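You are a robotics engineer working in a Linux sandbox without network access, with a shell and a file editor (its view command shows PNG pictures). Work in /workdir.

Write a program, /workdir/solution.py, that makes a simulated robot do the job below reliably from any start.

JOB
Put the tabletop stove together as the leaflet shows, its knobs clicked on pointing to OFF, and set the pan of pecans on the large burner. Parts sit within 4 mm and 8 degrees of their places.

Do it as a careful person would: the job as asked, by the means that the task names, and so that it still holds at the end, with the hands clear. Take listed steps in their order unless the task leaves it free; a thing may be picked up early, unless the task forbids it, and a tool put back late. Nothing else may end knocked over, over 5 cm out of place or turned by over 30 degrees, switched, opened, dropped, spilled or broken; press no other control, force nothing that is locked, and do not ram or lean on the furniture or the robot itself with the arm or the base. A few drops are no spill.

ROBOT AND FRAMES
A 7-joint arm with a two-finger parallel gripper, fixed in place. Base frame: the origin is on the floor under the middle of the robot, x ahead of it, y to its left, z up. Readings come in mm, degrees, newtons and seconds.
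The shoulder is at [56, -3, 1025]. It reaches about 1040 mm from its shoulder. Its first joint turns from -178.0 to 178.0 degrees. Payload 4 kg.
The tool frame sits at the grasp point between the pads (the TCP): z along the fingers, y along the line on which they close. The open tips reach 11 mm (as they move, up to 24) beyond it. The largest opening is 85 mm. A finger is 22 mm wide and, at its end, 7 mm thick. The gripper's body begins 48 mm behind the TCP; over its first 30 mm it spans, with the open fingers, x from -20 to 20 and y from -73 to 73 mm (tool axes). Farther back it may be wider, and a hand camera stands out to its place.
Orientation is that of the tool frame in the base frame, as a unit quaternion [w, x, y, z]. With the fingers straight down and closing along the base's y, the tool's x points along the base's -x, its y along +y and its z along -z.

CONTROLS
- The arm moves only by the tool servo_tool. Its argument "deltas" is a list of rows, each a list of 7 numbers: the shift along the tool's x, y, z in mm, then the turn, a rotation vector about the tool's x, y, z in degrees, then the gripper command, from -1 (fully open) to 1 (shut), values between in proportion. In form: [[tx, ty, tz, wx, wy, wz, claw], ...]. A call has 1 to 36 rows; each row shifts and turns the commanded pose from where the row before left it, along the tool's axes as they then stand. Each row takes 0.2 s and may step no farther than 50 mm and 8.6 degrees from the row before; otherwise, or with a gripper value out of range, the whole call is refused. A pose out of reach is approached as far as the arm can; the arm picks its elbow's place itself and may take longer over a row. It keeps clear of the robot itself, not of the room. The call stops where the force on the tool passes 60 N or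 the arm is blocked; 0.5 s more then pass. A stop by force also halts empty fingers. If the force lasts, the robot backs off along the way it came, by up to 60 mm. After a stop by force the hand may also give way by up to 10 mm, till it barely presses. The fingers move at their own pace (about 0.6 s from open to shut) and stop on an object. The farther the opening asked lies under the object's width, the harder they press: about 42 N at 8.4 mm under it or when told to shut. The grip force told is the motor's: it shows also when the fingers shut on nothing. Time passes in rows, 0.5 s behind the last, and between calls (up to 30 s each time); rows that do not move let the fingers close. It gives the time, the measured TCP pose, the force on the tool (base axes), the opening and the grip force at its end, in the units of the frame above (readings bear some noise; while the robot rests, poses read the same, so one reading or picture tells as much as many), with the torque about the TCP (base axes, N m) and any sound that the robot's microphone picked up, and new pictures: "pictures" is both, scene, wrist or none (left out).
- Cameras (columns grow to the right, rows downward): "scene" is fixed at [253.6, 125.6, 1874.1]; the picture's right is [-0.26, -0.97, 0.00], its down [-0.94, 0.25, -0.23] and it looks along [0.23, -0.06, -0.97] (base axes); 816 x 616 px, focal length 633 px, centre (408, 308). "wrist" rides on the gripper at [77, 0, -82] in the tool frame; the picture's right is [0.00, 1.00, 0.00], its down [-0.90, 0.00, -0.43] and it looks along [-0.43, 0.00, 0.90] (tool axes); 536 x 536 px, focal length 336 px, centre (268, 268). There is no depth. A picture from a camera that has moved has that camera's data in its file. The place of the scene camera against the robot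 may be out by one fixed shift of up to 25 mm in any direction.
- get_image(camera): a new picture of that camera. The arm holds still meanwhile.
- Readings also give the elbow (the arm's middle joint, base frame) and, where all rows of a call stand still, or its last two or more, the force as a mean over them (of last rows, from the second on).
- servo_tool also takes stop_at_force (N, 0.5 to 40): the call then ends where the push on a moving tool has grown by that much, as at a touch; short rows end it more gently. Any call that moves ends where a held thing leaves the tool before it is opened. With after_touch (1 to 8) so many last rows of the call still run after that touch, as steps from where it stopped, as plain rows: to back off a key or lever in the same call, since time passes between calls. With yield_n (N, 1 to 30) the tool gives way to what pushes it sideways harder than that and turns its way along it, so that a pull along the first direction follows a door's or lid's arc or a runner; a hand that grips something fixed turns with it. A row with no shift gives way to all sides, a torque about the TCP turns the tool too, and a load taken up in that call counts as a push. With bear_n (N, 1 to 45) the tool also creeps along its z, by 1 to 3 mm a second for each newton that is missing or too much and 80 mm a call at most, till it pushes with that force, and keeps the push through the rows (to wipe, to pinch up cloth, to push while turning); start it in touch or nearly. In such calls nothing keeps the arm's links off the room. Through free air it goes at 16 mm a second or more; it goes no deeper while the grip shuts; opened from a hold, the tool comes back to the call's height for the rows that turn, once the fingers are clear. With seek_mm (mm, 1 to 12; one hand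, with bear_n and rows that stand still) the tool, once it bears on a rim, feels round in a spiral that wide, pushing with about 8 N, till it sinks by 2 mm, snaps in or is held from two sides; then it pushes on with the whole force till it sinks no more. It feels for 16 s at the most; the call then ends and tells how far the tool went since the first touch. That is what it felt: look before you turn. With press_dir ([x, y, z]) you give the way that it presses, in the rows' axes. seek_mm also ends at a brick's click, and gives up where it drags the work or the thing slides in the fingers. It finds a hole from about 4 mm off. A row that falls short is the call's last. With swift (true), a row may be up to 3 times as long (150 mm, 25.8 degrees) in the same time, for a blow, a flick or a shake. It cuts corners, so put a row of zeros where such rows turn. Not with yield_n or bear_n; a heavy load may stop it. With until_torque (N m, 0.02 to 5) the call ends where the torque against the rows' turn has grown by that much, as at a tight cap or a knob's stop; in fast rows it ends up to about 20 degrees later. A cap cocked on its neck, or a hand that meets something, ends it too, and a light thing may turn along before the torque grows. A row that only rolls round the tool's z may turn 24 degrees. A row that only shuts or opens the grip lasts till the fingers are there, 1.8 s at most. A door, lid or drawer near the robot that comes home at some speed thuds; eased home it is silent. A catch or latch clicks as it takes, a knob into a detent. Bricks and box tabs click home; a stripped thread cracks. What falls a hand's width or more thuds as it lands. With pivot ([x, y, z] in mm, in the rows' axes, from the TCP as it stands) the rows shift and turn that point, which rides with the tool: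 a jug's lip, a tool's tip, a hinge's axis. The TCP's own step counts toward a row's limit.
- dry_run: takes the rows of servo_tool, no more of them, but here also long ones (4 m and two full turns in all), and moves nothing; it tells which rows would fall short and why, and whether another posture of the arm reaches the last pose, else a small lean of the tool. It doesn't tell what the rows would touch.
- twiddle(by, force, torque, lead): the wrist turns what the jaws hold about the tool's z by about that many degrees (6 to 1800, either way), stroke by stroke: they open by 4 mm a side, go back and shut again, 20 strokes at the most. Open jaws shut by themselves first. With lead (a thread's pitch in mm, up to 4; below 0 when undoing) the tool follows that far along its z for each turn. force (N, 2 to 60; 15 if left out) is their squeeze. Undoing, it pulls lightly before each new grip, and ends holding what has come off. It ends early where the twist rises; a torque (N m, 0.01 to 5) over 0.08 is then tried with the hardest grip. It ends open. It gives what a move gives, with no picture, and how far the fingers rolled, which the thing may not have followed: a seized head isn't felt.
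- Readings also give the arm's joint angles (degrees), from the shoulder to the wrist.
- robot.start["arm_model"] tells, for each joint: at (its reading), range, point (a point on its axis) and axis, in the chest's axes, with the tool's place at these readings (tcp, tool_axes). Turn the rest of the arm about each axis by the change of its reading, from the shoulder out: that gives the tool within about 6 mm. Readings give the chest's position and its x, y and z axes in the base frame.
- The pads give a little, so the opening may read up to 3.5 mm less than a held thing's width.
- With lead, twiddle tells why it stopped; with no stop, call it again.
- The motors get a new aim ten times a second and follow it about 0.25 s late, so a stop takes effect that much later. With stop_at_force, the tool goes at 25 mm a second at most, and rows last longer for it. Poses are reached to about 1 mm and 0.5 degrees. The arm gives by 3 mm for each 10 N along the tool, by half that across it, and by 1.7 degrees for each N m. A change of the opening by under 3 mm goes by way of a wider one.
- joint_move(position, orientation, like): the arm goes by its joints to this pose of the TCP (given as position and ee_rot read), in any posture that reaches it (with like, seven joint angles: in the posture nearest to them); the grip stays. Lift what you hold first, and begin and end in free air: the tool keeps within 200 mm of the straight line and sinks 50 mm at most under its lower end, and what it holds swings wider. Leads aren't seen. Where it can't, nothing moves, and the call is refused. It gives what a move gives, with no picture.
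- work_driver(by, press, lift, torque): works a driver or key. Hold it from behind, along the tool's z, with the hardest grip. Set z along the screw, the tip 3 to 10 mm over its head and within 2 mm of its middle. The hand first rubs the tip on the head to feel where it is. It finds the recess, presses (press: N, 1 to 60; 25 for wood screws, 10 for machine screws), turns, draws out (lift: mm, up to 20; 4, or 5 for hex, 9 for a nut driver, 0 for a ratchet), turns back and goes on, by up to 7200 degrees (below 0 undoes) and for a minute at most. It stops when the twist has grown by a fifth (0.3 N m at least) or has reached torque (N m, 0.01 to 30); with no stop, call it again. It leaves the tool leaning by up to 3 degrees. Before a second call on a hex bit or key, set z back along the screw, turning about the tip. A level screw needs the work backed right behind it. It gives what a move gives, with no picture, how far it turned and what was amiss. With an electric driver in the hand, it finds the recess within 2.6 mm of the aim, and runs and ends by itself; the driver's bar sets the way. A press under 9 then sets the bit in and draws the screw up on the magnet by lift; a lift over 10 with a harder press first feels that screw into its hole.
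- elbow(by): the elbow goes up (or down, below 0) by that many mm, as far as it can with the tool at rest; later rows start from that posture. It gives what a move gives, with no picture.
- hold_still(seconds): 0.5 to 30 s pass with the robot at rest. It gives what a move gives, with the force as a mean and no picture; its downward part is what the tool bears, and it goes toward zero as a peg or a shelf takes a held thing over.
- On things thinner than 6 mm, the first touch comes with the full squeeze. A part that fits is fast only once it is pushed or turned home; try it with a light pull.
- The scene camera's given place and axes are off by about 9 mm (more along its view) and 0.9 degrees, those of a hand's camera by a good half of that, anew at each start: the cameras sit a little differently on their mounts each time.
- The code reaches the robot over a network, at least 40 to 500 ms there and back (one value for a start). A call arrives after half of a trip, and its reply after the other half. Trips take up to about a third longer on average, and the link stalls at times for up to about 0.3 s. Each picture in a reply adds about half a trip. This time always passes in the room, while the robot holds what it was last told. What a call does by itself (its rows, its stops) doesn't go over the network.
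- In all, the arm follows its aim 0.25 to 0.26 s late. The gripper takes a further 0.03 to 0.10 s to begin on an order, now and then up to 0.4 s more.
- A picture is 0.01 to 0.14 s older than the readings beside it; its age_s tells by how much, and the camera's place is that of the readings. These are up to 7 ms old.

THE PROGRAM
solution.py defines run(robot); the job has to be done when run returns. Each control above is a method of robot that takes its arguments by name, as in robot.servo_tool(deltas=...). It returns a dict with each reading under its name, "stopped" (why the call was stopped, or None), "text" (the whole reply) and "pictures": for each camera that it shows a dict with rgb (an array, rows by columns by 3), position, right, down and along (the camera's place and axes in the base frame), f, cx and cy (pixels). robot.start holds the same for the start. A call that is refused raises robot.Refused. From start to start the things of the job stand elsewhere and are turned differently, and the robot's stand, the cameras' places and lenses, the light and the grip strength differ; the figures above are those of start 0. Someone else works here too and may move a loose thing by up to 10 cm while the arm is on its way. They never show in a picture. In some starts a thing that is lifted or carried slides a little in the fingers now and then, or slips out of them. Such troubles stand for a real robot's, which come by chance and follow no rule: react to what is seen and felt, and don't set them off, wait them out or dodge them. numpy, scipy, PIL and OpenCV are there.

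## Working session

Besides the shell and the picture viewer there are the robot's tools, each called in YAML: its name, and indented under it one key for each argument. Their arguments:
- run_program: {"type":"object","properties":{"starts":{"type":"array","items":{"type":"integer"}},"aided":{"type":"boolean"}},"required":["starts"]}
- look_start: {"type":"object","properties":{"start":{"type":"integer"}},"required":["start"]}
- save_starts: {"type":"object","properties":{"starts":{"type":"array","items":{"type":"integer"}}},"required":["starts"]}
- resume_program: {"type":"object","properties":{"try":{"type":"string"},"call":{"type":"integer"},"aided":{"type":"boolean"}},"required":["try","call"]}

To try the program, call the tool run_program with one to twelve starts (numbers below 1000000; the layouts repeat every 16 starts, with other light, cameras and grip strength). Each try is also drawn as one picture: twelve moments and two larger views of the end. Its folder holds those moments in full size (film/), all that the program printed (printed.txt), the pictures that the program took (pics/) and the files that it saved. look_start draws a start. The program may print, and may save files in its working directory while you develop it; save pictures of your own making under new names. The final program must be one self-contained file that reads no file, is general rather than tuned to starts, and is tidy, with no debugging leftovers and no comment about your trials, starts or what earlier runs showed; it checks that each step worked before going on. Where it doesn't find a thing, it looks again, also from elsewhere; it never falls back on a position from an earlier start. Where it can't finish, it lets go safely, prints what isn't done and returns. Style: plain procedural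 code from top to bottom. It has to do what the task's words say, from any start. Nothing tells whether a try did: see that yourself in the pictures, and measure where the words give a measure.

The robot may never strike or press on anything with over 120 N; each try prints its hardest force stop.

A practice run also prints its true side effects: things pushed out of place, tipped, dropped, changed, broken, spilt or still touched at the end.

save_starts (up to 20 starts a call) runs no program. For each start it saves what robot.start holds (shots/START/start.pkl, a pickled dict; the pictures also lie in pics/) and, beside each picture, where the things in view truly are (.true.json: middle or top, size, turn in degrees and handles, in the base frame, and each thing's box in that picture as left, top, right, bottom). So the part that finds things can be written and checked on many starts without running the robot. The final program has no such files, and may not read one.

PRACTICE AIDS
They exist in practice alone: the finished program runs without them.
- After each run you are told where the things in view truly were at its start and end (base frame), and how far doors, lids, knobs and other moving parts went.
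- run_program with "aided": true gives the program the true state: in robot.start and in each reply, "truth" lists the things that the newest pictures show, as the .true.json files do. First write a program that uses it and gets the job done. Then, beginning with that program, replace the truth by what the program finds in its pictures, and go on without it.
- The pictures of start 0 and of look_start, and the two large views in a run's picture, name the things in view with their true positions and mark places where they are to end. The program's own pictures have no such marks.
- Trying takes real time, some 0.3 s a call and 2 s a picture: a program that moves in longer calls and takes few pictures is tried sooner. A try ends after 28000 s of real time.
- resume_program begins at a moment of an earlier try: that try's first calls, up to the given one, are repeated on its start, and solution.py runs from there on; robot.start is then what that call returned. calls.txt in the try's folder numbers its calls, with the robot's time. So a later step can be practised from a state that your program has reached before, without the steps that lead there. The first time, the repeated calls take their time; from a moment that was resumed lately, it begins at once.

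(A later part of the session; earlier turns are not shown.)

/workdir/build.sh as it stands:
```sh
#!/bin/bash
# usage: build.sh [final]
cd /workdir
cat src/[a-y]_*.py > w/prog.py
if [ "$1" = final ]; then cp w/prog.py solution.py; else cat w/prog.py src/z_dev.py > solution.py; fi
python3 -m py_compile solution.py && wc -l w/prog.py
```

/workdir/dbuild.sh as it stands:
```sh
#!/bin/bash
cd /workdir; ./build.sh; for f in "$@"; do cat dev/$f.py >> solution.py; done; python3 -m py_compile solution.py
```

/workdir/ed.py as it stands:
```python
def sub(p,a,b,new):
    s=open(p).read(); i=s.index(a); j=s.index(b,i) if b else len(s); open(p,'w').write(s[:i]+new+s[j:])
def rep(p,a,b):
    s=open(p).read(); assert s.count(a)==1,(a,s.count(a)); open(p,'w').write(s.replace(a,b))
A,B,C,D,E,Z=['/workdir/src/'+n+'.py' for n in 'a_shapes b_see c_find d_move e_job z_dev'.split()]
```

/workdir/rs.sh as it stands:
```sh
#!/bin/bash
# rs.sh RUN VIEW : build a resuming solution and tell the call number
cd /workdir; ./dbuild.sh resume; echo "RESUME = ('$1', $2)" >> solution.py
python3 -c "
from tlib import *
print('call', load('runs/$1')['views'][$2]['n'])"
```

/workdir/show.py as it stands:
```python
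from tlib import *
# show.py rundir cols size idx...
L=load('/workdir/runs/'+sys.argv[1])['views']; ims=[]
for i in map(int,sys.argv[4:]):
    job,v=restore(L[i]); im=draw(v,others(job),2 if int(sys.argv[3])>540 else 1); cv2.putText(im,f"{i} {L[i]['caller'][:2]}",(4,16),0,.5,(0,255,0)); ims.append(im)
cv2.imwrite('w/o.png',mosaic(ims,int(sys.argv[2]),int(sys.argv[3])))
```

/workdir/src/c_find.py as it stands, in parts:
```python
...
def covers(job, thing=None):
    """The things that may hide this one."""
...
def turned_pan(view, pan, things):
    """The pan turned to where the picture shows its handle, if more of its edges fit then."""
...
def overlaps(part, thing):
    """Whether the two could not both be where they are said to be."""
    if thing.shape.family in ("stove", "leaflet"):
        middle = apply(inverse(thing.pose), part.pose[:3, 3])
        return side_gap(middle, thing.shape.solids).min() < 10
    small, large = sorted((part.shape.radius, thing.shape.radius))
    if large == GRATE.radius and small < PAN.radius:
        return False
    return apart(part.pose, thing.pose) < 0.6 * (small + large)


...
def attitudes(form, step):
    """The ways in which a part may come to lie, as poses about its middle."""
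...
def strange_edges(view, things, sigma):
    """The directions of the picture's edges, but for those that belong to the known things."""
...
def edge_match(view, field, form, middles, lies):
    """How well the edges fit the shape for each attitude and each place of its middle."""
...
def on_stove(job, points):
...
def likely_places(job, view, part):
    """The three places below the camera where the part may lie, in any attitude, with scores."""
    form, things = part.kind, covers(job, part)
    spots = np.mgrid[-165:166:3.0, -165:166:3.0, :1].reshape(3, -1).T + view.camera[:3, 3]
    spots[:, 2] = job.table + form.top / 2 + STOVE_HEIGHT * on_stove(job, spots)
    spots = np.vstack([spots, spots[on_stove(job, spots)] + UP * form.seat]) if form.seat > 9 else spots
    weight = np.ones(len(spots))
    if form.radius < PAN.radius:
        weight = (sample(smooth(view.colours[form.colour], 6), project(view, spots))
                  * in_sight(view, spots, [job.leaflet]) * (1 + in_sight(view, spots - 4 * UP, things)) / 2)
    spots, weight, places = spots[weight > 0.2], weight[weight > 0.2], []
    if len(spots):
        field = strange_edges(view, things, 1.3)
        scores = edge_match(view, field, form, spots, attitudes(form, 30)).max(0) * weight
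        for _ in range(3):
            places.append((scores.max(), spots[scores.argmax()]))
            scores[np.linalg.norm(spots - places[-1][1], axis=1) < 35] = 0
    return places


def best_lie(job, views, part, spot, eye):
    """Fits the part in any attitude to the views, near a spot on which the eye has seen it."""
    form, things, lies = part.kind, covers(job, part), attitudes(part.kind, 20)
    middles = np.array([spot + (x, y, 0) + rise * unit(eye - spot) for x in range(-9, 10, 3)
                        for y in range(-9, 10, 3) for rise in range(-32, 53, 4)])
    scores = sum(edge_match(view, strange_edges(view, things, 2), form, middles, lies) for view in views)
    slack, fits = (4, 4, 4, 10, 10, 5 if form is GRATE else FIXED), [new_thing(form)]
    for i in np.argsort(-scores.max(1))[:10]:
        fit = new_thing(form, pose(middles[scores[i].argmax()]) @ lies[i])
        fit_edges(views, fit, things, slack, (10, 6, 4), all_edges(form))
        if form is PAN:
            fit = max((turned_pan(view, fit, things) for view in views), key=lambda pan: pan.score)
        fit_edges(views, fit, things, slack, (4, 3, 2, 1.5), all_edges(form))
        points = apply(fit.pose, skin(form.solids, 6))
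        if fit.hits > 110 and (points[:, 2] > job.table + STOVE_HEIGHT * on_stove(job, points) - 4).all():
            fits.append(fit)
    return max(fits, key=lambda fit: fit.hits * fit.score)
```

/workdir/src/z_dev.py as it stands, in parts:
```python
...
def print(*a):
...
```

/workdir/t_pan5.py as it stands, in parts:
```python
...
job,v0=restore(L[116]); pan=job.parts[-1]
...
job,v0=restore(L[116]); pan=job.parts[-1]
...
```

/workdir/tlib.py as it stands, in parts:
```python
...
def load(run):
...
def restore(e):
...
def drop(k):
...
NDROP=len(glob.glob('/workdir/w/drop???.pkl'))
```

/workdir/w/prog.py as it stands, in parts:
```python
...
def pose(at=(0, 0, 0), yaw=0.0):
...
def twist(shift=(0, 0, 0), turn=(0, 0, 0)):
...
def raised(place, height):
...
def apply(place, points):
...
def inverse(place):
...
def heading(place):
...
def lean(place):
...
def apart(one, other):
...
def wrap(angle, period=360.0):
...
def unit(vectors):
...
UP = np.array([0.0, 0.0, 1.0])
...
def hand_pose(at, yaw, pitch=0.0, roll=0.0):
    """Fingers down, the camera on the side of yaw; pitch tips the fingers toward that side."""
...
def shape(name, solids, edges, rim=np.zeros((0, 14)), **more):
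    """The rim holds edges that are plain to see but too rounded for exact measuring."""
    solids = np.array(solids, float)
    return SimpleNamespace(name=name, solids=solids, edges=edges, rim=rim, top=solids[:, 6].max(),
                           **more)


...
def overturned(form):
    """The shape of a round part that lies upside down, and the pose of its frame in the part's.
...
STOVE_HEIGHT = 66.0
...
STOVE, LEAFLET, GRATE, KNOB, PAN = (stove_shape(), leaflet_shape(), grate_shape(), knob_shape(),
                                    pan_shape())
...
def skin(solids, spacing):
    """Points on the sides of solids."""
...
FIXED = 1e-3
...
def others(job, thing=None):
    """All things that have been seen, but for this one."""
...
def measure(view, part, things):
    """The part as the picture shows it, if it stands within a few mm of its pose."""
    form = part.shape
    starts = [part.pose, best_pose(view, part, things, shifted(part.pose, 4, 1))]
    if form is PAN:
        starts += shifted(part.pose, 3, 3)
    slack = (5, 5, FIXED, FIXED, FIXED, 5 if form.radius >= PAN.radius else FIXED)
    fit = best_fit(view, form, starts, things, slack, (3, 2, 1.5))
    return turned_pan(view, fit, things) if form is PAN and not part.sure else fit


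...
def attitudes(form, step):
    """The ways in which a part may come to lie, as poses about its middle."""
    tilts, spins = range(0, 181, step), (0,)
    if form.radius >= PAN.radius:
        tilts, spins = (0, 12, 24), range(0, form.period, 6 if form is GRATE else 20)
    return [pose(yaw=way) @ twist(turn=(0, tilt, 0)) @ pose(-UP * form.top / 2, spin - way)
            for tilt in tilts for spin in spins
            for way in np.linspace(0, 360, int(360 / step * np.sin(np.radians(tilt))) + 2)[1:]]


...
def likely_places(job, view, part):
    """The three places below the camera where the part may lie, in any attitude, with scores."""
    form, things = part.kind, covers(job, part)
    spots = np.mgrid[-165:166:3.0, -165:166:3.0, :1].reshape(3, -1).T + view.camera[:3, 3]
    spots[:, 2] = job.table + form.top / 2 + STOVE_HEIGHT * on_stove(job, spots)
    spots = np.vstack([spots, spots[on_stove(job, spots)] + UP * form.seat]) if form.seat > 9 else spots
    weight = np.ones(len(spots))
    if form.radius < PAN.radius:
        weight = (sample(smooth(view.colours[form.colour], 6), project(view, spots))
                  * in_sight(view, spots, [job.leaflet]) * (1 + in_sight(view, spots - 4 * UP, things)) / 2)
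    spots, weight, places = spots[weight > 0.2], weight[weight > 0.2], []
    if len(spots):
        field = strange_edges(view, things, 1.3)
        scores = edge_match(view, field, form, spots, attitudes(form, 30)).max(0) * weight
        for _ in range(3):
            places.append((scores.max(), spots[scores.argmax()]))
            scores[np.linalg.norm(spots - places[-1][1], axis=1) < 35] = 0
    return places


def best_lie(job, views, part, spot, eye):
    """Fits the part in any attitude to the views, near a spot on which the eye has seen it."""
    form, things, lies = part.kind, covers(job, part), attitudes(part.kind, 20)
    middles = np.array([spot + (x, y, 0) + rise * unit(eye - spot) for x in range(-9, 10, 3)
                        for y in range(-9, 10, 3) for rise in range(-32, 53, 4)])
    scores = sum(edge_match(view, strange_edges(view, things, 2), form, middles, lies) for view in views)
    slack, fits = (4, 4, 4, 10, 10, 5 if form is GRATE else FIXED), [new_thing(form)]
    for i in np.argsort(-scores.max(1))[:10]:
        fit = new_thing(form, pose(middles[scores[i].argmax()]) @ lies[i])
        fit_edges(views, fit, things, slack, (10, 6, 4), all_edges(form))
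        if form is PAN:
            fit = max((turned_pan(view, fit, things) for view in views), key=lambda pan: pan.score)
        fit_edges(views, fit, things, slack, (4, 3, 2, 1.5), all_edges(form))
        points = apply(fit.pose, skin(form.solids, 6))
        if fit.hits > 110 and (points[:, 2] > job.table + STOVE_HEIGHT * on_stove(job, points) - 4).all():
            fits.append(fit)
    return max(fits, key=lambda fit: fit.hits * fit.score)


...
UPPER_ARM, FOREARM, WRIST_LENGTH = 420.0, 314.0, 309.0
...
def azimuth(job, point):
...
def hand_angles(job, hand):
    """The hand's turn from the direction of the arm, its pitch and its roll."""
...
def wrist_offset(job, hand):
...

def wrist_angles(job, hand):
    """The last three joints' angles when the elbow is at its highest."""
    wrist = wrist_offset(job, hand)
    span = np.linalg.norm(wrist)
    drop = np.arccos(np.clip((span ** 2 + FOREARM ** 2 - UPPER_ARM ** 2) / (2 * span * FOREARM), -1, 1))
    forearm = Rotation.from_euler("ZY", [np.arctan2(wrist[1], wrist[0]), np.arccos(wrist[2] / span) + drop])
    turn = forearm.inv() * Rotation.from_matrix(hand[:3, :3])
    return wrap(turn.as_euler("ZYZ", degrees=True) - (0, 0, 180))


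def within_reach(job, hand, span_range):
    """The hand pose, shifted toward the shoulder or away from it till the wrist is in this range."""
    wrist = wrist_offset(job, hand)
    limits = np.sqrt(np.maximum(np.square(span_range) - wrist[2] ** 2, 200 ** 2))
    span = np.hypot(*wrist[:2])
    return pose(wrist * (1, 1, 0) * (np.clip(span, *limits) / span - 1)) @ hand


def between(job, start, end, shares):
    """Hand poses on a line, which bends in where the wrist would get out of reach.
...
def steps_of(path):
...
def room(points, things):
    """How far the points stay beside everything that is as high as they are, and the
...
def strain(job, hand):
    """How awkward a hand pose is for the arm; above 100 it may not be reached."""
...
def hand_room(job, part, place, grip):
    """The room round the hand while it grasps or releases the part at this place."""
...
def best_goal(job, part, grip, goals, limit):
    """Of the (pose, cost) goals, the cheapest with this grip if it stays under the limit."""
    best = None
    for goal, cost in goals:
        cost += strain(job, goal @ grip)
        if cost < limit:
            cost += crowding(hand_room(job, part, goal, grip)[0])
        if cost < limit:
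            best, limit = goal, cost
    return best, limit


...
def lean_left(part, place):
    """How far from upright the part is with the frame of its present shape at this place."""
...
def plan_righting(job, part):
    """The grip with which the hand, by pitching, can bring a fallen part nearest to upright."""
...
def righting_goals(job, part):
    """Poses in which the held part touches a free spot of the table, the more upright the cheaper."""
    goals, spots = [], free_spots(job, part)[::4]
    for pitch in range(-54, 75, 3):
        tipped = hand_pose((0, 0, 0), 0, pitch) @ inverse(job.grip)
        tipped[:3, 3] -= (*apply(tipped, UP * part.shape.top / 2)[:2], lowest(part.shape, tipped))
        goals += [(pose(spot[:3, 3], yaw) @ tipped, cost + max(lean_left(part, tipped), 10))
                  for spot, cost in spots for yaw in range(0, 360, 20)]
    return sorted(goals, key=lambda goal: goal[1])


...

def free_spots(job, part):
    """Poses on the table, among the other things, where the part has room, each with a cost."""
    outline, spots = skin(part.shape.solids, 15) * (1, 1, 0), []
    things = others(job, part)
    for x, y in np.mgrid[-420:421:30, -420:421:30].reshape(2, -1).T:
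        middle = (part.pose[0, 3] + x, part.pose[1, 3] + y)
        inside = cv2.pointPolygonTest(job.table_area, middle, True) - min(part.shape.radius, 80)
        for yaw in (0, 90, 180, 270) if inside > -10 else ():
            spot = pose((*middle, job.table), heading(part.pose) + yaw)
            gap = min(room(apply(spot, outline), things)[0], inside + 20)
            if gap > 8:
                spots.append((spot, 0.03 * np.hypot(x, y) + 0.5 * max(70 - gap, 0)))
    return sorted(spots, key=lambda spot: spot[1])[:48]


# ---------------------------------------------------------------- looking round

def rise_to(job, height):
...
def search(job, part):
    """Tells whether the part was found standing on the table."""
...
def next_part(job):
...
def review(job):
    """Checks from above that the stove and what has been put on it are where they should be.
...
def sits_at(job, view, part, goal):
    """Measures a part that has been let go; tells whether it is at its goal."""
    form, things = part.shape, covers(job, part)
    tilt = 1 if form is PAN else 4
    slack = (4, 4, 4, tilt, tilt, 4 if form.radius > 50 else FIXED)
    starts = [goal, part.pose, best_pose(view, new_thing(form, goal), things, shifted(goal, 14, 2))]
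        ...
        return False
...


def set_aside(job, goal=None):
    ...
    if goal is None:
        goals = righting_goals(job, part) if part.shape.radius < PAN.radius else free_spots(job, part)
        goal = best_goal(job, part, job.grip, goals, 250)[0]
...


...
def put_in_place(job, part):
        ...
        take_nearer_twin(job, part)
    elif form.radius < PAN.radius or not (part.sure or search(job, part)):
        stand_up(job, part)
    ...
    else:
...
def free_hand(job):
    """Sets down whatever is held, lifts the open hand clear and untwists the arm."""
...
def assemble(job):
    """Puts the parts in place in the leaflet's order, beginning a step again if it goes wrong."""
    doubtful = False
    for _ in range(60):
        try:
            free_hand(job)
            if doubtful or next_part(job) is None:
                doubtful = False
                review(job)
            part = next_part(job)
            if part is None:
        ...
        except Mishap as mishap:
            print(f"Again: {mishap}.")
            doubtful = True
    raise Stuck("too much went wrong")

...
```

```bash
cd /workdir && python3 - <<'E'
from ed import *
sub(C,"    spots[:, 2] = job.table + form.top / 2 + STOVE_HEIGHT","    weight = np.ones(len(spots))",'''    spots[:, 2] = job.table + form.top / 2
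    levels = {"pan": [form.seat], "ring": [0, form.seat], "cap": [0, form.seat]}.get(form.family, [0])
    high = on_stove(job, spots)
    spots = np.vstack([spots[~high]] + [spots[high] + UP * (STOVE_HEIGHT + z) for z in levels])
''')
sub(C,"def best_lie(","    slack, fits = (4, 4, 4, 10",'''def best_lie(job, views, part, spot, eye):
    """Fits the part in any attitude to the views, near a spot on which the eye has seen it."""
    form, things, lies = part.kind, covers(job, part), attitudes(part.kind, 20)
    middles = np.array([spot + (x, y, 0) + rise * unit(eye - spot) for x in range(-9, 10, 3)
                        for y in range(-9, 10, 3) for rise in range(-32, 53, 4)])
    fields = [(view, strange_edges(view, things, 2)) for view in views]
    scores = sum(edge_match(*field, form, middles, lies) for field in fields)
''')
rep(C,'''            fit = max((turned_pan(view, fit, things) for view in views), key=lambda pan: pan.score)
''','''            turns = [fit.pose @ pose(yaw=yaw) for yaw in range(0, 360, 2)]
            matches = sum(edge_match(*field, form, np.zeros((1, 3)), turns) for field in fields)
            fit.pose = turns[matches.argmax()]
''')
E
./build.sh; python3 t_pan5.py; cat t_fall4.py; python3 - <<'E'
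from tlib import *
for k in range(NDROP):
    s=drop(k); print(k,{q:v for q,v in s.items() if q!='views' and not isinstance(v,(dict,list))} , len(s['views']))
E
```

```text
1608 w/prog.py
[{'name': 'pecan pan', 'centre': [319.0, -55.0, 907.0], 'size': [257.0, 142.0, 82.0], 'yaw': -92.0, 'tilt': 15, 'foot_top_z': [832.0, 981.0], 'handles': [[312.0, -122.0, 942.0]]}]
116 [(np.float64(1.627215027809143), array([314.2 ,   5.22, 905.54])), (np.float64(1.467596173286438), array([380.2 , -33.78, 905.54])), (np.float64(1.3290034532546997), array([287.2 ,  -3.78, 781.54]))] 15.801303625106812
120 [(np.float64(1.5289332866668701), array([210.4 , -72.8 , 781.54])), (np.float64(1.5233659744262695), array([ 357.4 , -108.8 ,  905.54])), (np.float64(1.3131412267684937), array([318.4 ,   8.2 , 905.54]))] 17.078616857528687
124 [(np.float64(1.510901689529419), array([365.46, 142.1 , 905.54])), (np.float64(1.3915271759033203), array([401.46, 133.1 , 905.54])), (np.float64(1.3339264392852783), array([314.46,  16.1 , 905.54]))] 16.820974111557007
0.0 0 None 19.123720169067383
0.6020710059171598 407.0 (array([327.77,  -5.44, 857.93]), np.float64(-95.98569725263462), np.float64(14.426140675892132)) 19.81340456008911
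[ 401.2   -21.78 1112.9 ]
from tlib import *
import time
rng=np.random.default_rng(1)
ks=eval(sys.argv[1]) if len(sys.argv)>1 else range(NDROP)
for k in ks:
    s=drop(k); idx,t,mode=s['drop']; c=np.array(t['centre'],float)
    job,v=restore(s['views'][0]); part=job.parts[idx]; t0=time.time()
    P=likely_places(job,v,part)
    D=[np.linalg.norm(project(v,g)-project(v,c)) for S,g in P]
    out=[f"{S:.1f}{'*' if d<20 else ' '}" for (S,g),d in zip(P,D)]
    t1=time.time(); msg=''
    if D and min(D)<20:
        R=[restore(e) for e in s['views'][2:5]]; job=R[0][0]; part=job.parts[idx]
        f=best_lie(job,[r[1] for r in R],part,P[int(np.argmin(D))][1],v.camera[:3,3])
        if f.pose is not None: msg=f'-> {lean(f.pose):.0f} sc {f.score:.2f} hits {f.hits:.0f} err {(apply(f.pose,UP*f.shape.top/2)-c).round(1)}'+(' BAD' if abs(lean(f.pose)-t['tilt'])>6 else '')
    print(k,part.shape.name,t['tilt'],*out,msg,round(t1-t0,1),round(time.time()-t1,1),flush=True)
0 {'run': '016_start0', 'i': 10, 'drop': (1, {'name': 'small burner base', 'centre': [1006.0, 1.0, 753.0], 'size': [67.0, 68.0, 26.0], 'yaw': -37.0, 'tilt': 0, 'foot_top_z': [740.0, 766.0]}, np.str_('side'))} 5
1 {'run': '016_start0', 'i': 17, 'drop': (5, {'name': 'small burner cap', 'centre': [536.0, -362.0, 747.0], 'size': [46.0, 46.0, 15.0], 'yaw': 67.0, 'tilt': 0, 'foot_top_z': [740.0, 755.0]}, np.str_('flip'))} 5
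2 {'run': '016_start0', 'i': 24, 'drop': (8, {'name': 'stove knob', 'centre': [493.0, -282.0, 752.0], 'size': [38.0, 38.0, 24.0], 'yaw': -177.0, 'tilt': 0, 'foot_top_z': [740.0, 764.0]}, np.str_('side'))} 5
3 {'run': '016_start0', 'i': 31, 'drop': (0, {'name': 'large burner base', 'centre': [566.0, 256.0, 753.0], 'size': [81.0, 82.0, 26.0], 'yaw': 118.0, 'tilt': 0, 'foot_top_z': [740.0, 766.0]}, np.str_('side'))} 5
4 {'run': '016_start0', 'i': 38, 'drop': (4, {'name': 'large burner cap', 'centre': [457.0, 113.0, 816.0], 'size': [60.0, 60.0, 15.0], 'yaw': -113.0, 'tilt': 8, 'foot_top_z': [803.0, 829.0]}, np.str_('stove'))} 5
5 {'run': '016_start0', 'i': 47, 'drop': (3, {'name': 'small flame ring', 'centre': [627.0, -150.0, 815.0], 'size': [44.0, 44.0, 18.0], 'yaw': 135.0, 'tilt': 0, 'foot_top_z': [806.0, 824.0]}, np.str_('stove'))} 5
6 {'run': '016_start14', 'i': 10, 'drop': (1, {'name': 'small burner base', 'centre': [572.0, 1.0, 819.0], 'size': [67.0, 68.0, 26.0], 'yaw': -152.0, 'tilt': 0, 'foot_top_z': [806.0, 832.0]}, np.str_('stove'))} 5
7 {'run': '016_start14', 'i': 17, 'drop': (3, {'name': 'small flame ring', 'centre': [459.0, -406.0, 749.0], 'size': [44.0, 44.0, 18.0], 'yaw': 145.0, 'tilt': 180, 'foot_top_z': [740.0, 758.0]}, np.str_('flip'))} 5
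8 {'run': '016_start14', 'i': 26, 'drop': (5, {'name': 'small burner cap', 'centre': [408.0, -298.0, 747.0], 'size': [46.0, 46.0, 15.0], 'yaw': 121.0, 'tilt': 180, 'foot_top_z': [740.0, 755.0]}, np.str_('flip'))} 5
9 {'run': '016_start14', 'i': 33, 'drop': (8, {'name': 'stove knob', 'centre': [426.0, -265.0, 757.0], 'size': [38.0, 38.0, 24.0], 'yaw': 33.0, 'tilt': 17, 'foot_top_z': [738.0, 776.0]}, np.str_('near'))} 5
10 {'run': '016_start14', 'i': 40, 'drop': (4, {'name': 'large burner cap', 'centre': [333.0, 361.0, 747.0], 'size': [60.0, 60.0, 15.0], 'yaw': 52.0, 'tilt': 180, 'foot_top_z': [740.0, 755.0]}, np.str_('flip'))} 5
11 {'run': '016_start14', 'i': 47, 'drop': (0, {'name': 'large burner base', 'centre': [521.0, 367.0, 768.0], 'size': [81.0, 82.0, 26.0], 'yaw': -112.0, 'tilt': 35, 'foot_top_z': [731.0, 804.0]}, np.str_('flip'))} 5
12 {'run': '016_start3', 'i': 10, 'drop': (8, {'name': 'stove knob', 'centre': [522.0, -267.0, 818.0], 'size': [38.0, 38.0, 24.0], 'yaw': 132.0, 'tilt': 0, 'foot_top_z': [806.0, 830.0]}, np.str_('stove'))} 5
13 {'run': '016_start3', 'i': 17, 'drop': (1, {'name': 'small burner base', 'centre': [628.0, 21.0, 819.0], 'size': [67.0, 68.0, 26.0], 'yaw': -5.0, 'tilt': 0, 'foot_top_z': [806.0, 832.0]}, np.str_('stove'))} 5
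14 {'run': '016_start3', 'i': 24, 'drop': (0, {'name': 'large burner base', 'centre': [402.0, 159.0, 753.0], 'size': [81.0, 82.0, 26.0], 'yaw': -135.0, 'tilt': 180, 'foot_top_z': [740.0, 766.0]}, np.str_('flip'))} 5
15 {'run': '016_start3', 'i': 33, 'drop': (5, {'name': 'small burner cap', 'centre': [520.0, -447.0, 747.0], 'size': [46.0, 46.0, 15.0], 'yaw': 124.0, 'tilt': 180, 'foot_top_z': [740.0, 755.0]}, np.str_('flip'))} 5
16 {'run': '016_start5', 'i': 10, 'drop': (8, {'name': 'stove knob', 'centre': [496.0, -498.0, 759.0], 'size': [38.0, 38.0, 24.0], 'yaw': -42.0, 'tilt': 90, 'foot_top_z': [733.0, 785.0]}, np.str_('near'))} 5
17 {'run': '016_start5', 'i': 17, 'drop': (0, {'name': 'large burner base', 'centre': [545.0, 141.0, 753.0], 'size': [81.0, 82.0, 26.0], 'yaw': -5.0, 'tilt': 0, 'foot_top_z': [740.0, 766.0]}, np.str_('side'))} 5
18 {'run': '016_start5', 'i': 24, 'drop': (1, {'name': 'small burner base', 'centre': [500.0, 243.0, 754.0], 'size': [67.0, 68.0, 26.0], 'yaw': 11.0, 'tilt': 9, 'foot_top_z': [735.0, 773.0]}, np.str_('near'))} 5
19 {'run': '016_start5', 'i': 31, 'drop': (2, {'name': 'large flame ring', 'centre': [637.0, 40.0, 749.0], 'size': [58.0, 58.0, 18.0], 'yaw': -102.0, 'tilt': 0, 'foot_top_z': [740.0, 758.0]}, np.str_('flip'))} 5
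20 {'run': '016_start5', 'i': 38, 'drop': (5, {'name': 'small burner cap', 'centre': [353.0, -407.0, 747.0], 'size': [46.0, 46.0, 15.0], 'yaw': -175.0, 'tilt': 0, 'foot_top_z': [740.0, 755.0]}, np.str_('flip'))} 5
21 {'run': '016_start5', 'i': 45, 'drop': (4, {'name': 'large burner cap', 'centre': [462.0, 10.0, 813.0], 'size': [60.0, 60.0, 15.0], 'yaw': 130.0, 'tilt': 0, 'foot_top_z': [806.0, 821.0]}, np.str_('stove'))} 5
22 {'run': '016_start5', 'i': 52, 'drop': (3, {'name': 'small flame ring', 'centre': [611.0, 91.0, 749.0], 'size': [44.0, 44.0, 18.0], 'yaw': -151.0, 'tilt': 180, 'foot_top_z': [740.0, 758.0]}, np.str_('near'))} 5
23 {'run': '016_start5', 'i': 59, 'drop': (9, {'name': 'stove knob', 'centre': [492.0, 108.0, 752.0], 'size': [38.0, 38.0, 24.0], 'yaw': 151.0, 'tilt': 0, 'foot_top_z': [740.0, 764.0]}, np.str_('flip'))} 5
24 {'run': '016_start7', 'i': 12, 'drop': (2, {'name': 'large flame ring', 'centre': [473.0, -247.0, 768.0], 'size': [58.0, 58.0, 18.0], 'yaw': -162.0, 'tilt': 72, 'foot_top_z': [728.0, 808.0]}, np.str_('near'))} 5
25 {'run': '016_start7', 'i': 19, 'drop': (1, {'name': 'small burner base', 'centre': [737.0, -184.0, 753.0], 'size': [67.0, 68.0, 26.0], 'yaw': 16.0, 'tilt': 0, 'foot_top_z': [740.0, 766.0]}, np.str_('side'))} 5
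26 {'run': '016_start7', 'i': 26, 'drop': (5, {'name': 'small burner cap', 'centre': [551.0, -63.0, 813.0], 'size': [46.0, 46.0, 15.0], 'yaw': 104.0, 'tilt': 0, 'foot_top_z': [806.0, 821.0]}, np.str_('stove'))} 5
27 {'run': '016_start7', 'i': 33, 'drop': (4, {'name': 'large burner cap', 'centre': [392.0, 351.0, 747.0], 'size': [60.0, 60.0, 15.0], 'yaw': 21.0, 'tilt': 180, 'foot_top_z': [740.0, 755.0]}, np.str_('flip'))} 5
28 {'run': '016_start7', 'i': 40, 'drop': (9, {'name': 'stove knob', 'centre': [643.0, 210.0, 752.0], 'size': [38.0, 38.0, 24.0], 'yaw': -159.0, 'tilt': 180, 'foot_top_z': [740.0, 764.0]}, np.str_('side'))} 5
29 {'run': '016_start7', 'i': 47, 'drop': (0, {'name': 'large burner base', 'centre': [587.0, 208.0, 753.0], 'size': [81.0, 82.0, 26.0], 'yaw': -45.0, 'tilt': 0, 'foot_top_z': [740.0, 766.0]}, np.str_('side'))} 5
```

```bash
cd /workdir && python3 - <<'E'
from ed import *
rep(C,'''    middles = np.array([spot + (x, y, 0) + rise * unit(eye - spot) for x in range(-9, 10, 3)
                        for y in range(-9, 10, 3) for rise in range(-32, 53, 4)])
''','''    offsets = range(-15, 16, 3) if form.large else range(-9, 10, 3)
    middles = np.array([spot + (x, y, 0) + rise * unit(eye - spot)
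                        for x in offsets for y in offsets for rise in range(-32, 53, 4)])
''')
rep(C,"10, 10, 5 if form is GRATE else FIXED)","10, 10, 5 if form.large else FIXED)")
rep(C,"FIXED, 5 if form.radius >= PAN.radius else FIXED)","FIXED, 5 if form.large else FIXED)")
rep(C,"    if form.radius >= PAN.radius:\n","    if form.large:\n")
rep(C,"    if form.radius < PAN.radius:\n","    if not form.large:\n")
rep(E,"4 if form.radius > 50 else FIXED","4 if form.large else FIXED")
rep(E,"goals = righting_goals(job, part) if part.shape.radius < PAN.radius else free_spots(job, part)","goals = free_spots(job, part) if part.shape.large else righting_goals(job, part)")
rep(E,"    elif form.radius < PAN.radius or not (part.sure or search(job, part)):","    elif not (form.large and (part.sure or search(job, part))):")
rep(A,'''    return SimpleNamespace(name=name, solids=solids, edges=edges, rim=rim, top=solids[:, 6].max(),
                           **more)''','''    return SimpleNamespace(name=name, solids=solids, edges=edges, rim=rim, top=solids[:, 6].max(),
                           large=more["radius"] > 50, **more)''')
rep(D,'''        cost += strain(job, goal @ grip)
        if cost < limit:
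''','''        if cost < limit:
            cost += strain(job, goal @ grip)
        if cost < limit:
''')
rep(D,"goals, spots = [], free_spots(job, part)[::4]","goals, spots = [], free_spots(job, part)")
sub(D,"def free_spots(",None,'''def free_spots(job, part):
    """Poses spread over the table, among the other things, where the part has room, with costs."""
    outline, things = skin(part.shape.solids, 15) * (1, 1, 0), others(job, part)
    spots, spread = [], []
    for x, y in np.mgrid[-420:421:30, -420:421:30].reshape(2, -1).T:
        middle = (part.pose[0, 3] + x, part.pose[1, 3] + y)
        inside = cv2.pointPolygonTest(job.table_area, middle, True) - min(part.shape.radius, 80)
        for yaw in range(0, 360, 90 if part.shape is PAN else 360) if inside > -10 else ():
            spot = pose((*middle, job.table), heading(part.pose) + yaw)
            gap = min(room(apply(spot, outline), things)[0], inside + 20)
            if gap > 8:
                spots.append((spot, 0.03 * np.hypot(x, y) + 0.5 * max(70 - gap, 0)))
    for spot, cost in sorted(spots, key=lambda spot: spot[1]):
        if all(np.abs(steps_of([spot, other])).max() > 50 for other, _ in spread):
            spread.append((spot, cost))
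    return spread[:24]
''')
E
./build.sh; grep -n "PAN.radius" w/prog.py; cat > t_r5.py <<'E'
from tlib import *
L=load('runs/025_start237')
job,v=restore(L['views'][26]); part=job.parts[0]
grip=inverse(part.pose)@job.hand
job.held,job.grip=part,grip
t=time.time()
S=free_spots(job,part); print(time.time()-t,[(s[:2,3].round().tolist(),round(c)) for s,c in S])
g,c=best_goal(job,part,grip,righting_goals(job,part),250); print(time.time()-t,g[:3,3],c,lean_left(part,g),hand_angles(job,g@grip),hand_room(job,part,g,grip)[0])
job,v=restore(L['views'][35]); part=job.parts[0]
part.shape=overturned(part.kind)[0]; part.pose=pose((867,-10,740)); 
g=plan_righting(job,part); job.asked_opening=38
P=between(job,job.hand,raised(part.pose@g,80),np.linspace(0,1,12))
for h in P: print(h[:3,3],hand_angles(job,h),np.linalg.norm(wrist_offset(job,h)),wrist_angles(job,h))
E
python3 t_r5.py
```

```text
1613 w/prog.py
703:    if large == GRATE.radius and small < PAN.radius:
0.41146373748779297 [([782.0, 164.0], 34), ([812.0, 14.0], 34), ([782.0, 104.0], 35), ([932.0, -16.0], 36)]
2.7390635013580322 [823.88   9.49 779.43] 142.29924889419868 96.57468393489943 [-21.94  33.     0.  ] 23.523199421662298
[752.7 -28.1 876.1] [-118.44   -2.46    0.08] 705.113892335627 [  2.16  83.21 117.25]
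[743.24 -25.56 875.02] [-110.35    1.85    0.07] 705.1138923356272 [ -1.76  84.94 111.31]
[739.65 -24.29 873.94] [-102.17    6.17    0.07] 705.1138923356272 [ -6.    85.66 105.43]
[742.23 -23.67 872.85] [-93.97  10.48   0.06] 705.1138923356272 [-10.41  85.35  99.64]
[751.02 -22.99 871.77] [-85.79  14.8    0.05] 705.1138923356272 [-14.87  84.    94.01]
[765.83 -21.59 870.69] [-77.69  19.11   0.04] 705.1138923356272 [-19.27  81.6   88.59]
[786.22 -18.97 869.61] [-69.69  23.43   0.04] 705.113892335627 [-23.52  78.17  83.42]
[811.54 -14.84 868.53] [-61.81  27.74   0.03] 705.1138923356272 [-27.51  73.7   78.5 ]
[829.62 -11.35 867.45] [-53.86  32.06   0.02] 693.7449520288761 [-31.92  65.41  75.7 ]
[839.24  -9.26 866.36] [-45.78  36.37   0.01] 670.7004801862543 [-37.7   54.56  75.45]
[848.85  -7.17 865.28] [-37.71  40.69   0.01] 645.814575865371 [-45.24  43.67  76.99]
[858.47  -5.07 864.2 ] [-29.64  45.     0.  ] 620.8123691430513 [-56.1   32.97  81.73]
```

```bash
cd /workdir && python3 - <<'E'
from ed import *
rep(C,'''    small, large = sorted((part.shape.radius, thing.shape.radius))
    if large == GRATE.radius and small < PAN.radius:
        return False
    return apart(part.pose, thing.pose) < 0.6 * (small + large)
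''','''    small, large = sorted((part.shape, thing.shape), key=lambda form: form.radius)
    if large is GRATE and not small.large:
        return False
    return apart(part.pose, thing.pose) < 0.6 * (small.radius + large.radius)
''')
E
./build.sh; cat dev/resume.py; timeout 500 python3 t_smoke.py 2>&1 | tail -5; ./rs.sh 025_start237 31
```

```text
1613 w/prog.py

# ---- resume from a logged view
def _load_state(job, run, i):
    V = _pk.load(open(f'/workdir/runs/{run}/log.pkl', 'rb'))['views']
    for k in range(1, i // 70 + 1): V += _pk.load(open(f'/workdir/runs/{run}/log{k}.pkl', 'rb'))
    e = V[i]
    vars(job).update(_pk.loads(e['state']))
    job.elbow = job.robot.start['elbow']
    for t, (n, side, P, sure, done, held) in zip([job.stove, job.leaflet] + job.parts, e['things']):
        t.pose, t.sure, t.done, t.tries = P, sure, done, 0
        if '~' in n: t.shape = overturned(t.kind)[0]
        if held: job.held = t
    next_part(job).tries = 1
def _run(robot):
    job = SimpleNamespace(robot=robot, held=None, stove=new_thing(STOVE), leaflet=new_thing(LEAFLET), parts=[new_thing(form, side=side) for form, side in STEPS])
    _D.job = job
    _load_state(job, *RESUME)
    try:
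        assemble(job)
        print('DONE')
    except Stuck as s:
        print('Stuck', s)
[('large burner base', array([   0.33,    0.24,    0.12, -171.  ])), ('small burner base', array([  -0.3 ,   -0.25,    0.12, -174.  ])), ('large flame ring', array([ 0.85, -0.59,  0.12,  0.  ])), ('small flame ring', array([0.79, 0.45, 0.12, 0.  ])), ('large burner cap', array([ 0.51, -0.03,  0.12,  0.  ])), ('small burner cap', array([0.8 , 0.21, 0.12, 0.  ])), ('grate', array([0.49, 0.84, 0.12, 0.11])), ('grate', array([0.77, 0.42, 0.12, 0.01])), ('knob', array([-0.72, -0.04,  0.12, 61.  ])), ('knob', array([ 0.73,  0.16,  0.12, 23.  ])), ('pan', array([ 1.15, -0.64,  0.12,  0.6 ]))] 10.025449275970459
11 True 12 True 16 True 17 True 28 True 29 True 33 True 34 True 38 True 39 True 43 True 44 True 48 True 49 True 53 True 54 True 58 True 59 True 60 True 24 24
True
18576
1613 w/prog.py
call 93
```

resume_program:
  try: "025_start237"
  call: 93
  aided: true

```text
start 237: the program ran to its end; ended at 1437 s after 388 calls; force stops 0; side effects: none; picture: runs/026_start237/film.png
truly, at the start (base frame, mm): tabletop stove middle [580.0, -25.0, 787.0], turned -90.0 degrees; large burner base middle [558.0, 278.0, 753.0], turned -95.0 degrees; large flame ring middle [573.0, 378.0, 749.0], turned -10.0 degrees; large burner cap middle [453.0, 273.0, 747.0], turned -97.0 degrees; burner grate middle [714.0, 297.0, 769.0], turned -82.0 degrees; small burner base middle [596.0, -326.0, 753.0], turned -131.0 degrees; small flame ring middle [552.0, -423.0, 749.0], turned 13.0 degrees; small burner cap middle [451.0, -338.0, 747.0], turned -38.0 degrees; burner grate middle [795.0, -364.0, 769.0], turned 167.0 degrees; pecan pan middle [898.0, -146.0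, 781.0], turned -18.0 degrees; stove knob middle [486.0, 379.0, 752.0], turned -166.0 degrees; stove knob middle [470.0, -267.0, 752.0], turned -77.0 degrees
truly, at the end (base frame, mm): tabletop stove middle [580.0, -25.0, 787.0], turned -90.0 degrees; burner grate middle [620.0, 76.0, 835.0], turned -180.0 degrees; small burner base middle [620.0, -126.0, 819.0], turned -90.0 degrees; small flame ring middle [621.0, -126.0, 835.0], turned 44.0 degrees; small burner cap middle [622.0, -126.0, 845.0], turned 125.0 degrees; burner grate middle [621.0, -125.0, 835.0], turned 90.0 degrees; pecan pan middle [648.0, 124.0, 905.0], turned 61.0 degrees; stove knob middle [483.0, 75.0, 821.0], turned -90.0 degrees; stove knob middle [483.0, -125.0, 821.0], turned -90.0 degrees
Again: the small burner cap has slipped out of the fingers.
Again: the grate has slipped out of the fingers.
Again: the grate has slipped out of the fingers.
Again: the pan has slipped out of the fingers.
DONE
calls 388 views 131 sim time 1437.1 cpu 258
```

```bash
cd /workdir && python3 odd.py 26 | cut -c1-200 | head -50; ./rs.sh 025_start226 105
```

```text
== 026_start237
                   [55 t=546 v21] set_aside done
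small flame ring   [145 t=785 v51] search large burner cap [538.3 246.2 740.4] h0.0 l0.0
small burner cap   [172 t=849] ! stopped in row 13: the held thing left the tool; the commanded pose is now the measured one thud [563.1, -196.4, 898.8] 0.2 [0.4, 2.2, -0.1]
small burner cap   Again: the small burner cap has slipped out of the fingers.
small burner cap   [197 t=927 v66] set_aside done
grate              [231 t=1015] ! stopped in row 13: the held thing left the tool; the commanded pose is now the measured one None [659.6, 288.8, 948.8] 0.1 [0.6, 0.3, -0.2]
grate              Again: the grate has slipped out of the fingers.
grate              [236 t=1027 v80] search grate [709.3 297.3 740.4] h11.1 l0.0
grate              [270 t=1108] ! stopped in row 3: the held thing left the tool; the commanded pose is now the measured one None [673.6, -119.0, 912.4] 0.0 [-0.7, -0.5, -0.3]
grate              Again: the grate has slipped out of the fingers.
grate              [293 t=1180 v100] search grate [ 628.1 -126.1  740.4] h0.0 l0.0
pan                [364 t=1384] ! stopped in row 13: the held thing left the tool; the commanded pose is now the measured one None [802.8, -183.3, 953.0] 0.0 [0.9, -1.2, -0.3]
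pan                Again: the pan has slipped out of the fingers.
pan                [369 t=1395 v124] search pan [ 826.8 -160.   740.4] h-24.2 l0.0
pan                DONE
1613 w/prog.py
call 325
```

resume_program:
  try: "025_start226"
  call: 325
  aided: true

```text
start 226: the program ran to its end; ended at 1960 s after 176 calls; force stops 2, the hardest at 68 N; side effects: toasting pan is still touched; picture: runs/027_start226/film.png
truly, at the start (base frame, mm): tabletop stove middle [422.0, 22.0, 787.0], turned 83.0 degrees; large burner base middle [364.0, 309.0, 753.0], turned -97.0 degrees; large flame ring middle [456.0, 510.0, 749.0], turned -139.0 degrees; large burner cap middle [277.0, 407.0, 747.0], turned 100.0 degrees; burner grate middle [620.0, 377.0, 769.0], turned -16.0 degrees; small burner base middle [405.0, -263.0, 753.0], turned -92.0 degrees; small flame ring middle [355.0, -447.0, 749.0], turned -98.0 degrees; small burner cap middle [424.0, -361.0, 747.0], turned -85.0 degrees; burner grate middle [581.0, -355.0, 769.0], turned -8.0 degrees; pecan pan middle [708.0, -74.0, 781.0], turned -97.0 degrees; stove knob middle [479.0, 427.0, 752.0], turned 48.0 degrees; stove knob middle [292.0, -267.0, 752.0], turned -68.0 degrees
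truly, at the end (base frame, mm): tabletop stove middle [412.0, -58.0, 787.0], turned 65.0 degrees; large burner base middle [330.0, -129.0, 824.0], turned 40.0 degrees; large flame ring middle [456.0, 511.0, 749.0], turned -139.0 degrees; large burner cap middle [325.0, -125.0, 838.0], turned 19.0 degrees; burner grate middle [412.0, 10.0, 835.0], turned -25.0 degrees; small burner base middle [413.0, -221.0, 819.0], turned 60.0 degrees; small burner cap middle [423.0, -362.0, 747.0], turned -87.0 degrees; burner grate middle [581.0, -355.0, 769.0], turned -8.0 degrees; pecan pan middle [132.0, -56.0, 780.0], turned -167.0 degrees; stove knob middle [480.0, 424.0, 752.0], turned 48.0 degrees; stove knob middle [304.0, -332.0, 752.0], turned -71.0 degrees; stove leaflet middle [834.0, 325.0, 873.0], turned -90.0 degrees
truly, parts that move: red gift box left inner wall turns from 90 (shut) to 0 (open) degrees: 0 at the start, 0 to 0 on the way, 0 at the end
Again: the pan does not sit right.
Again: the pan does not sit right.
Stuck the pan was not found
calls 176 views 76 sim time 1959.1 cpu 606
```

```bash
cd /workdir && python3 odd.py 27 | cut -c1-200 | head -30; python3 show.py 027_start226 3 400 0 1 2 3 4 5; head -12 runs/027_start226/dev.txt | cut -c1-200
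```

```text
== 027_start226
                   [7 t=978 v3] search pan [714.6  -5.  740.5] h-96.1 l0.0
pan                [19 t=1012 v6] lower 3.2 True off [ 0.7  0.2  3.2  0.6 -0.2 -0.3]
pan                [24 t=1020 v8] sits_at False sc 0.31 [-0.3  0.2  0.2 -0.4 -0.1  0.2] pan
pan                [26 t=1023 v9] sits_at False sc 0.36 [-0.3  0.2  0.2 -0.4 -0.1  0.2] pan
pan                Again: the pan does not sit right.
pan                [46 t=1087 v19] search pan [368.1 -72.4 864.7] h-127.5 l0.4
pan                [67 t=1196 v26] lower -6.0 True off [-0.5  1.6 -6.   0.4 -0.2  0.1]
pan                [72 t=1204 v28] sits_at False sc 0.17 [  -0.9    0.7   -0.7   -0.1    0.1 -163.3] pan
pan                [74 t=1208 v29] sits_at False sc 0.20 [  -0.9    0.7   -0.7   -0.1    0.1 -163.3] pan
pan                Again: the pan does not sit right.
pan                [94 t=1267 v39] search pan [ 332.4 -131.6  863.8] h51.2 l0.1
pan                Stuck the pan was not found
   [7 t=978 v3] search pan [714.6  -5.  740.5] h-96.1 l0.0
   [9 t=982 v4] plan_grasp pan [714.2  -5.4 740.5] h-96.2 l0.0 pick [34.3  0.  -5.5] room 34 strain 3 | place [ 8.3  0.  -5.5] room 100 strain 2
   [14 t=994 v6] stands_at True sc 0.70 pan
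   [19 t=1012 v6] lower 3.2 True off [ 0.7  0.2  3.2  0.6 -0.2 -0.3] 
   [21 t=1015 v7] centre_pan sc 0.60 [ 3.1 -0.4  0.  -0.  -0.  -0. ]
   [24 t=1020 v8] sits_at False sc 0.31 [-0.3  0.2  0.2 -0.4 -0.1  0.2] pan
   [26 t=1023 v9] sits_at False sc 0.36 [-0.3  0.2  0.2 -0.4 -0.1  0.2] pan
Again: the pan does not sit right.
   [28 t=1027 v10] stove_near sc 0.10 [443.2  -2.7 806.5] h172.6 l0.0
   [28 t=1027 v10] spot_stove sc 0.70 [410.3 -58.4 806.5] h154.5 l0.0
   [28 t=1027 v10] review [410.3 -58.4 806.5] h154.5 l0.0 [1, 1, 1, 1, 1, 1, 1, 1, 1, 1, 0]
   [46 t=1087 v19] search pan [368.1 -72.4 864.7] h-127.5 l0.4
```

View /workdir/w/o.png

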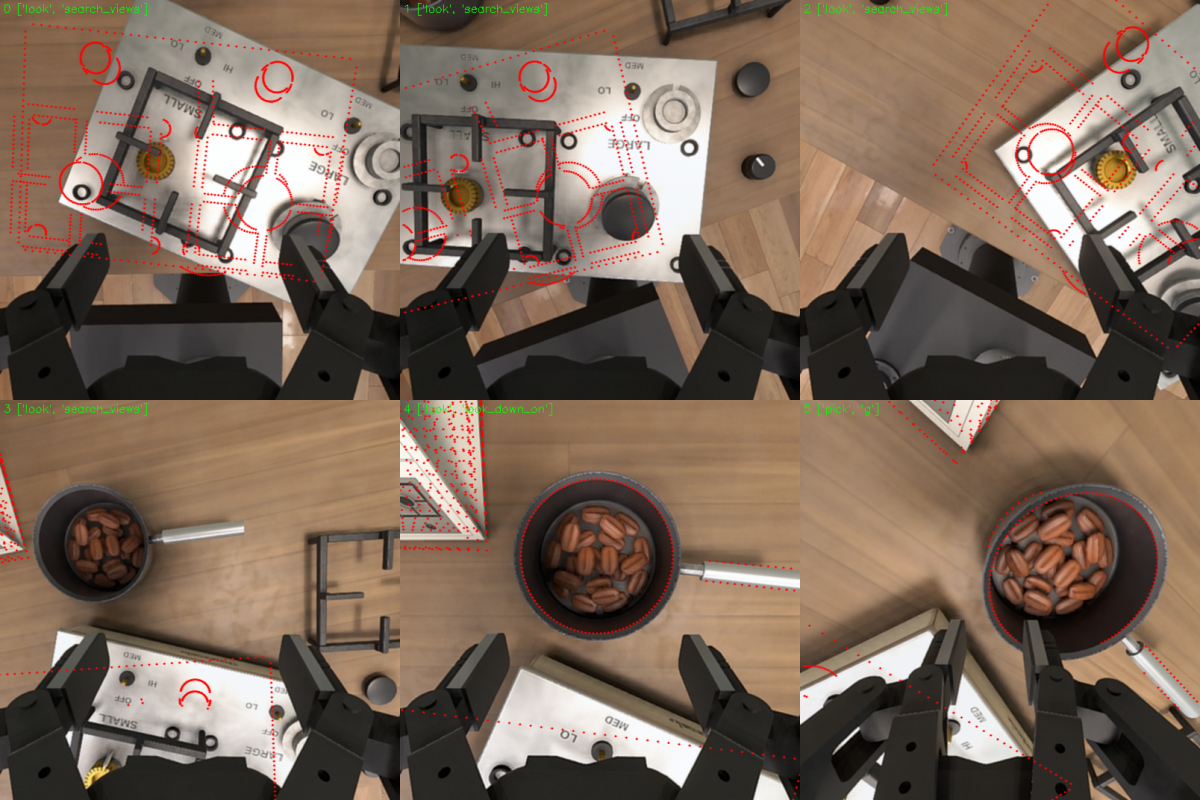

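```bash
cd /workdir && python3 - <<'E'
from ed import *
rep(E,'''    doubtful = False
    for _ in range(60):
        try:
            free_hand(job)
            if doubtful or next_part(job) is None:
                doubtful = False
                review(job)
''','''    for _ in range(60):
        try:
            free_hand(job)
            review(job)
''')
rep(E,'''            print(f"Again: {mishap}.")
            doubtful = True
''','''            print(f"Again: {mishap}.")
''')
sub(D,"def wrist_angles(","def within_reach",'''def wrist_angles(job, hand):
    """The last three joints' angles when the elbow is at its highest."""
    wrist = wrist_offset(job, hand)
    span = np.linalg.norm(wrist)
    cosine = (span ** 2 + FOREARM ** 2 - UPPER_ARM ** 2) / (2 * span * FOREARM)
    slope = np.degrees(np.arccos(wrist[2] / span) + np.arccos(np.clip(cosine, -1, 1)))
    forearm = pose(yaw=azimuth(job, job.shoulder + wrist)) @ twist(turn=(0, slope, 0))
    turn = forearm[:3, :3].T @ hand[:3, :3]
    return np.array([np.degrees(np.arctan2(turn[1, 2], turn[0, 2])), lean(turn),
                     np.degrees(np.arctan2(-turn[2, 1], turn[2, 0]))])


''')
E
cp w/prog.py w/prog_old.py; ./build.sh; python3 - <<'E'
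from tlib import *
import prog_old as O
job=SimpleNamespace(shoulder=np.array([56,-3,1025.]))
rng=np.random.default_rng(0); m=0
for _ in range(2000):
    h=hand_pose(rng.uniform((300,-500,750),(900,500,1100)),rng.uniform(-180,180),rng.uniform(-60,70),rng.uniform(-10,10))
    m=max(m,abs(wrap(wrist_angles(job,h)-O.wrist_angles(job,h))).max())
print(m)
E
awk 'length>100{print FILENAME":"FNR": "length}' src/[a-e]*.py
```

```text
1611 w/prog.py
7.389644451905042e-13
src/a_shapes.py:154: 105
src/a_shapes.py:195: 103
src/a_shapes.py:237: 101
src/a_shapes.py:318: 103
src/b_see.py:67: 102
src/b_see.py:159: 102
src/b_see.py:184: 102
src/b_see.py:203: 102
src/c_find.py:33: 106
src/c_find.py:40: 107
src/c_find.py:73: 102
src/c_find.py:78: 102
src/c_find.py:231: 107
src/c_find.py:248: 102
src/c_find.py:254: 108
src/c_find.py:283: 106
src/d_move.py:46: 101
src/d_move.py:64: 103
src/d_move.py:115: 103
src/d_move.py:201: 101
src/d_move.py:233: 101
src/d_move.py:240: 103
src/d_move.py:268: 107
src/d_move.py:286: 105
src/d_move.py:298: 102
src/d_move.py:310: 110
src/d_move.py:317: 102
src/e_job.py:115: 105
src/e_job.py:145: 101
src/e_job.py:172: 105
src/e_job.py:222: 101
src/e_job.py:225: 102
```

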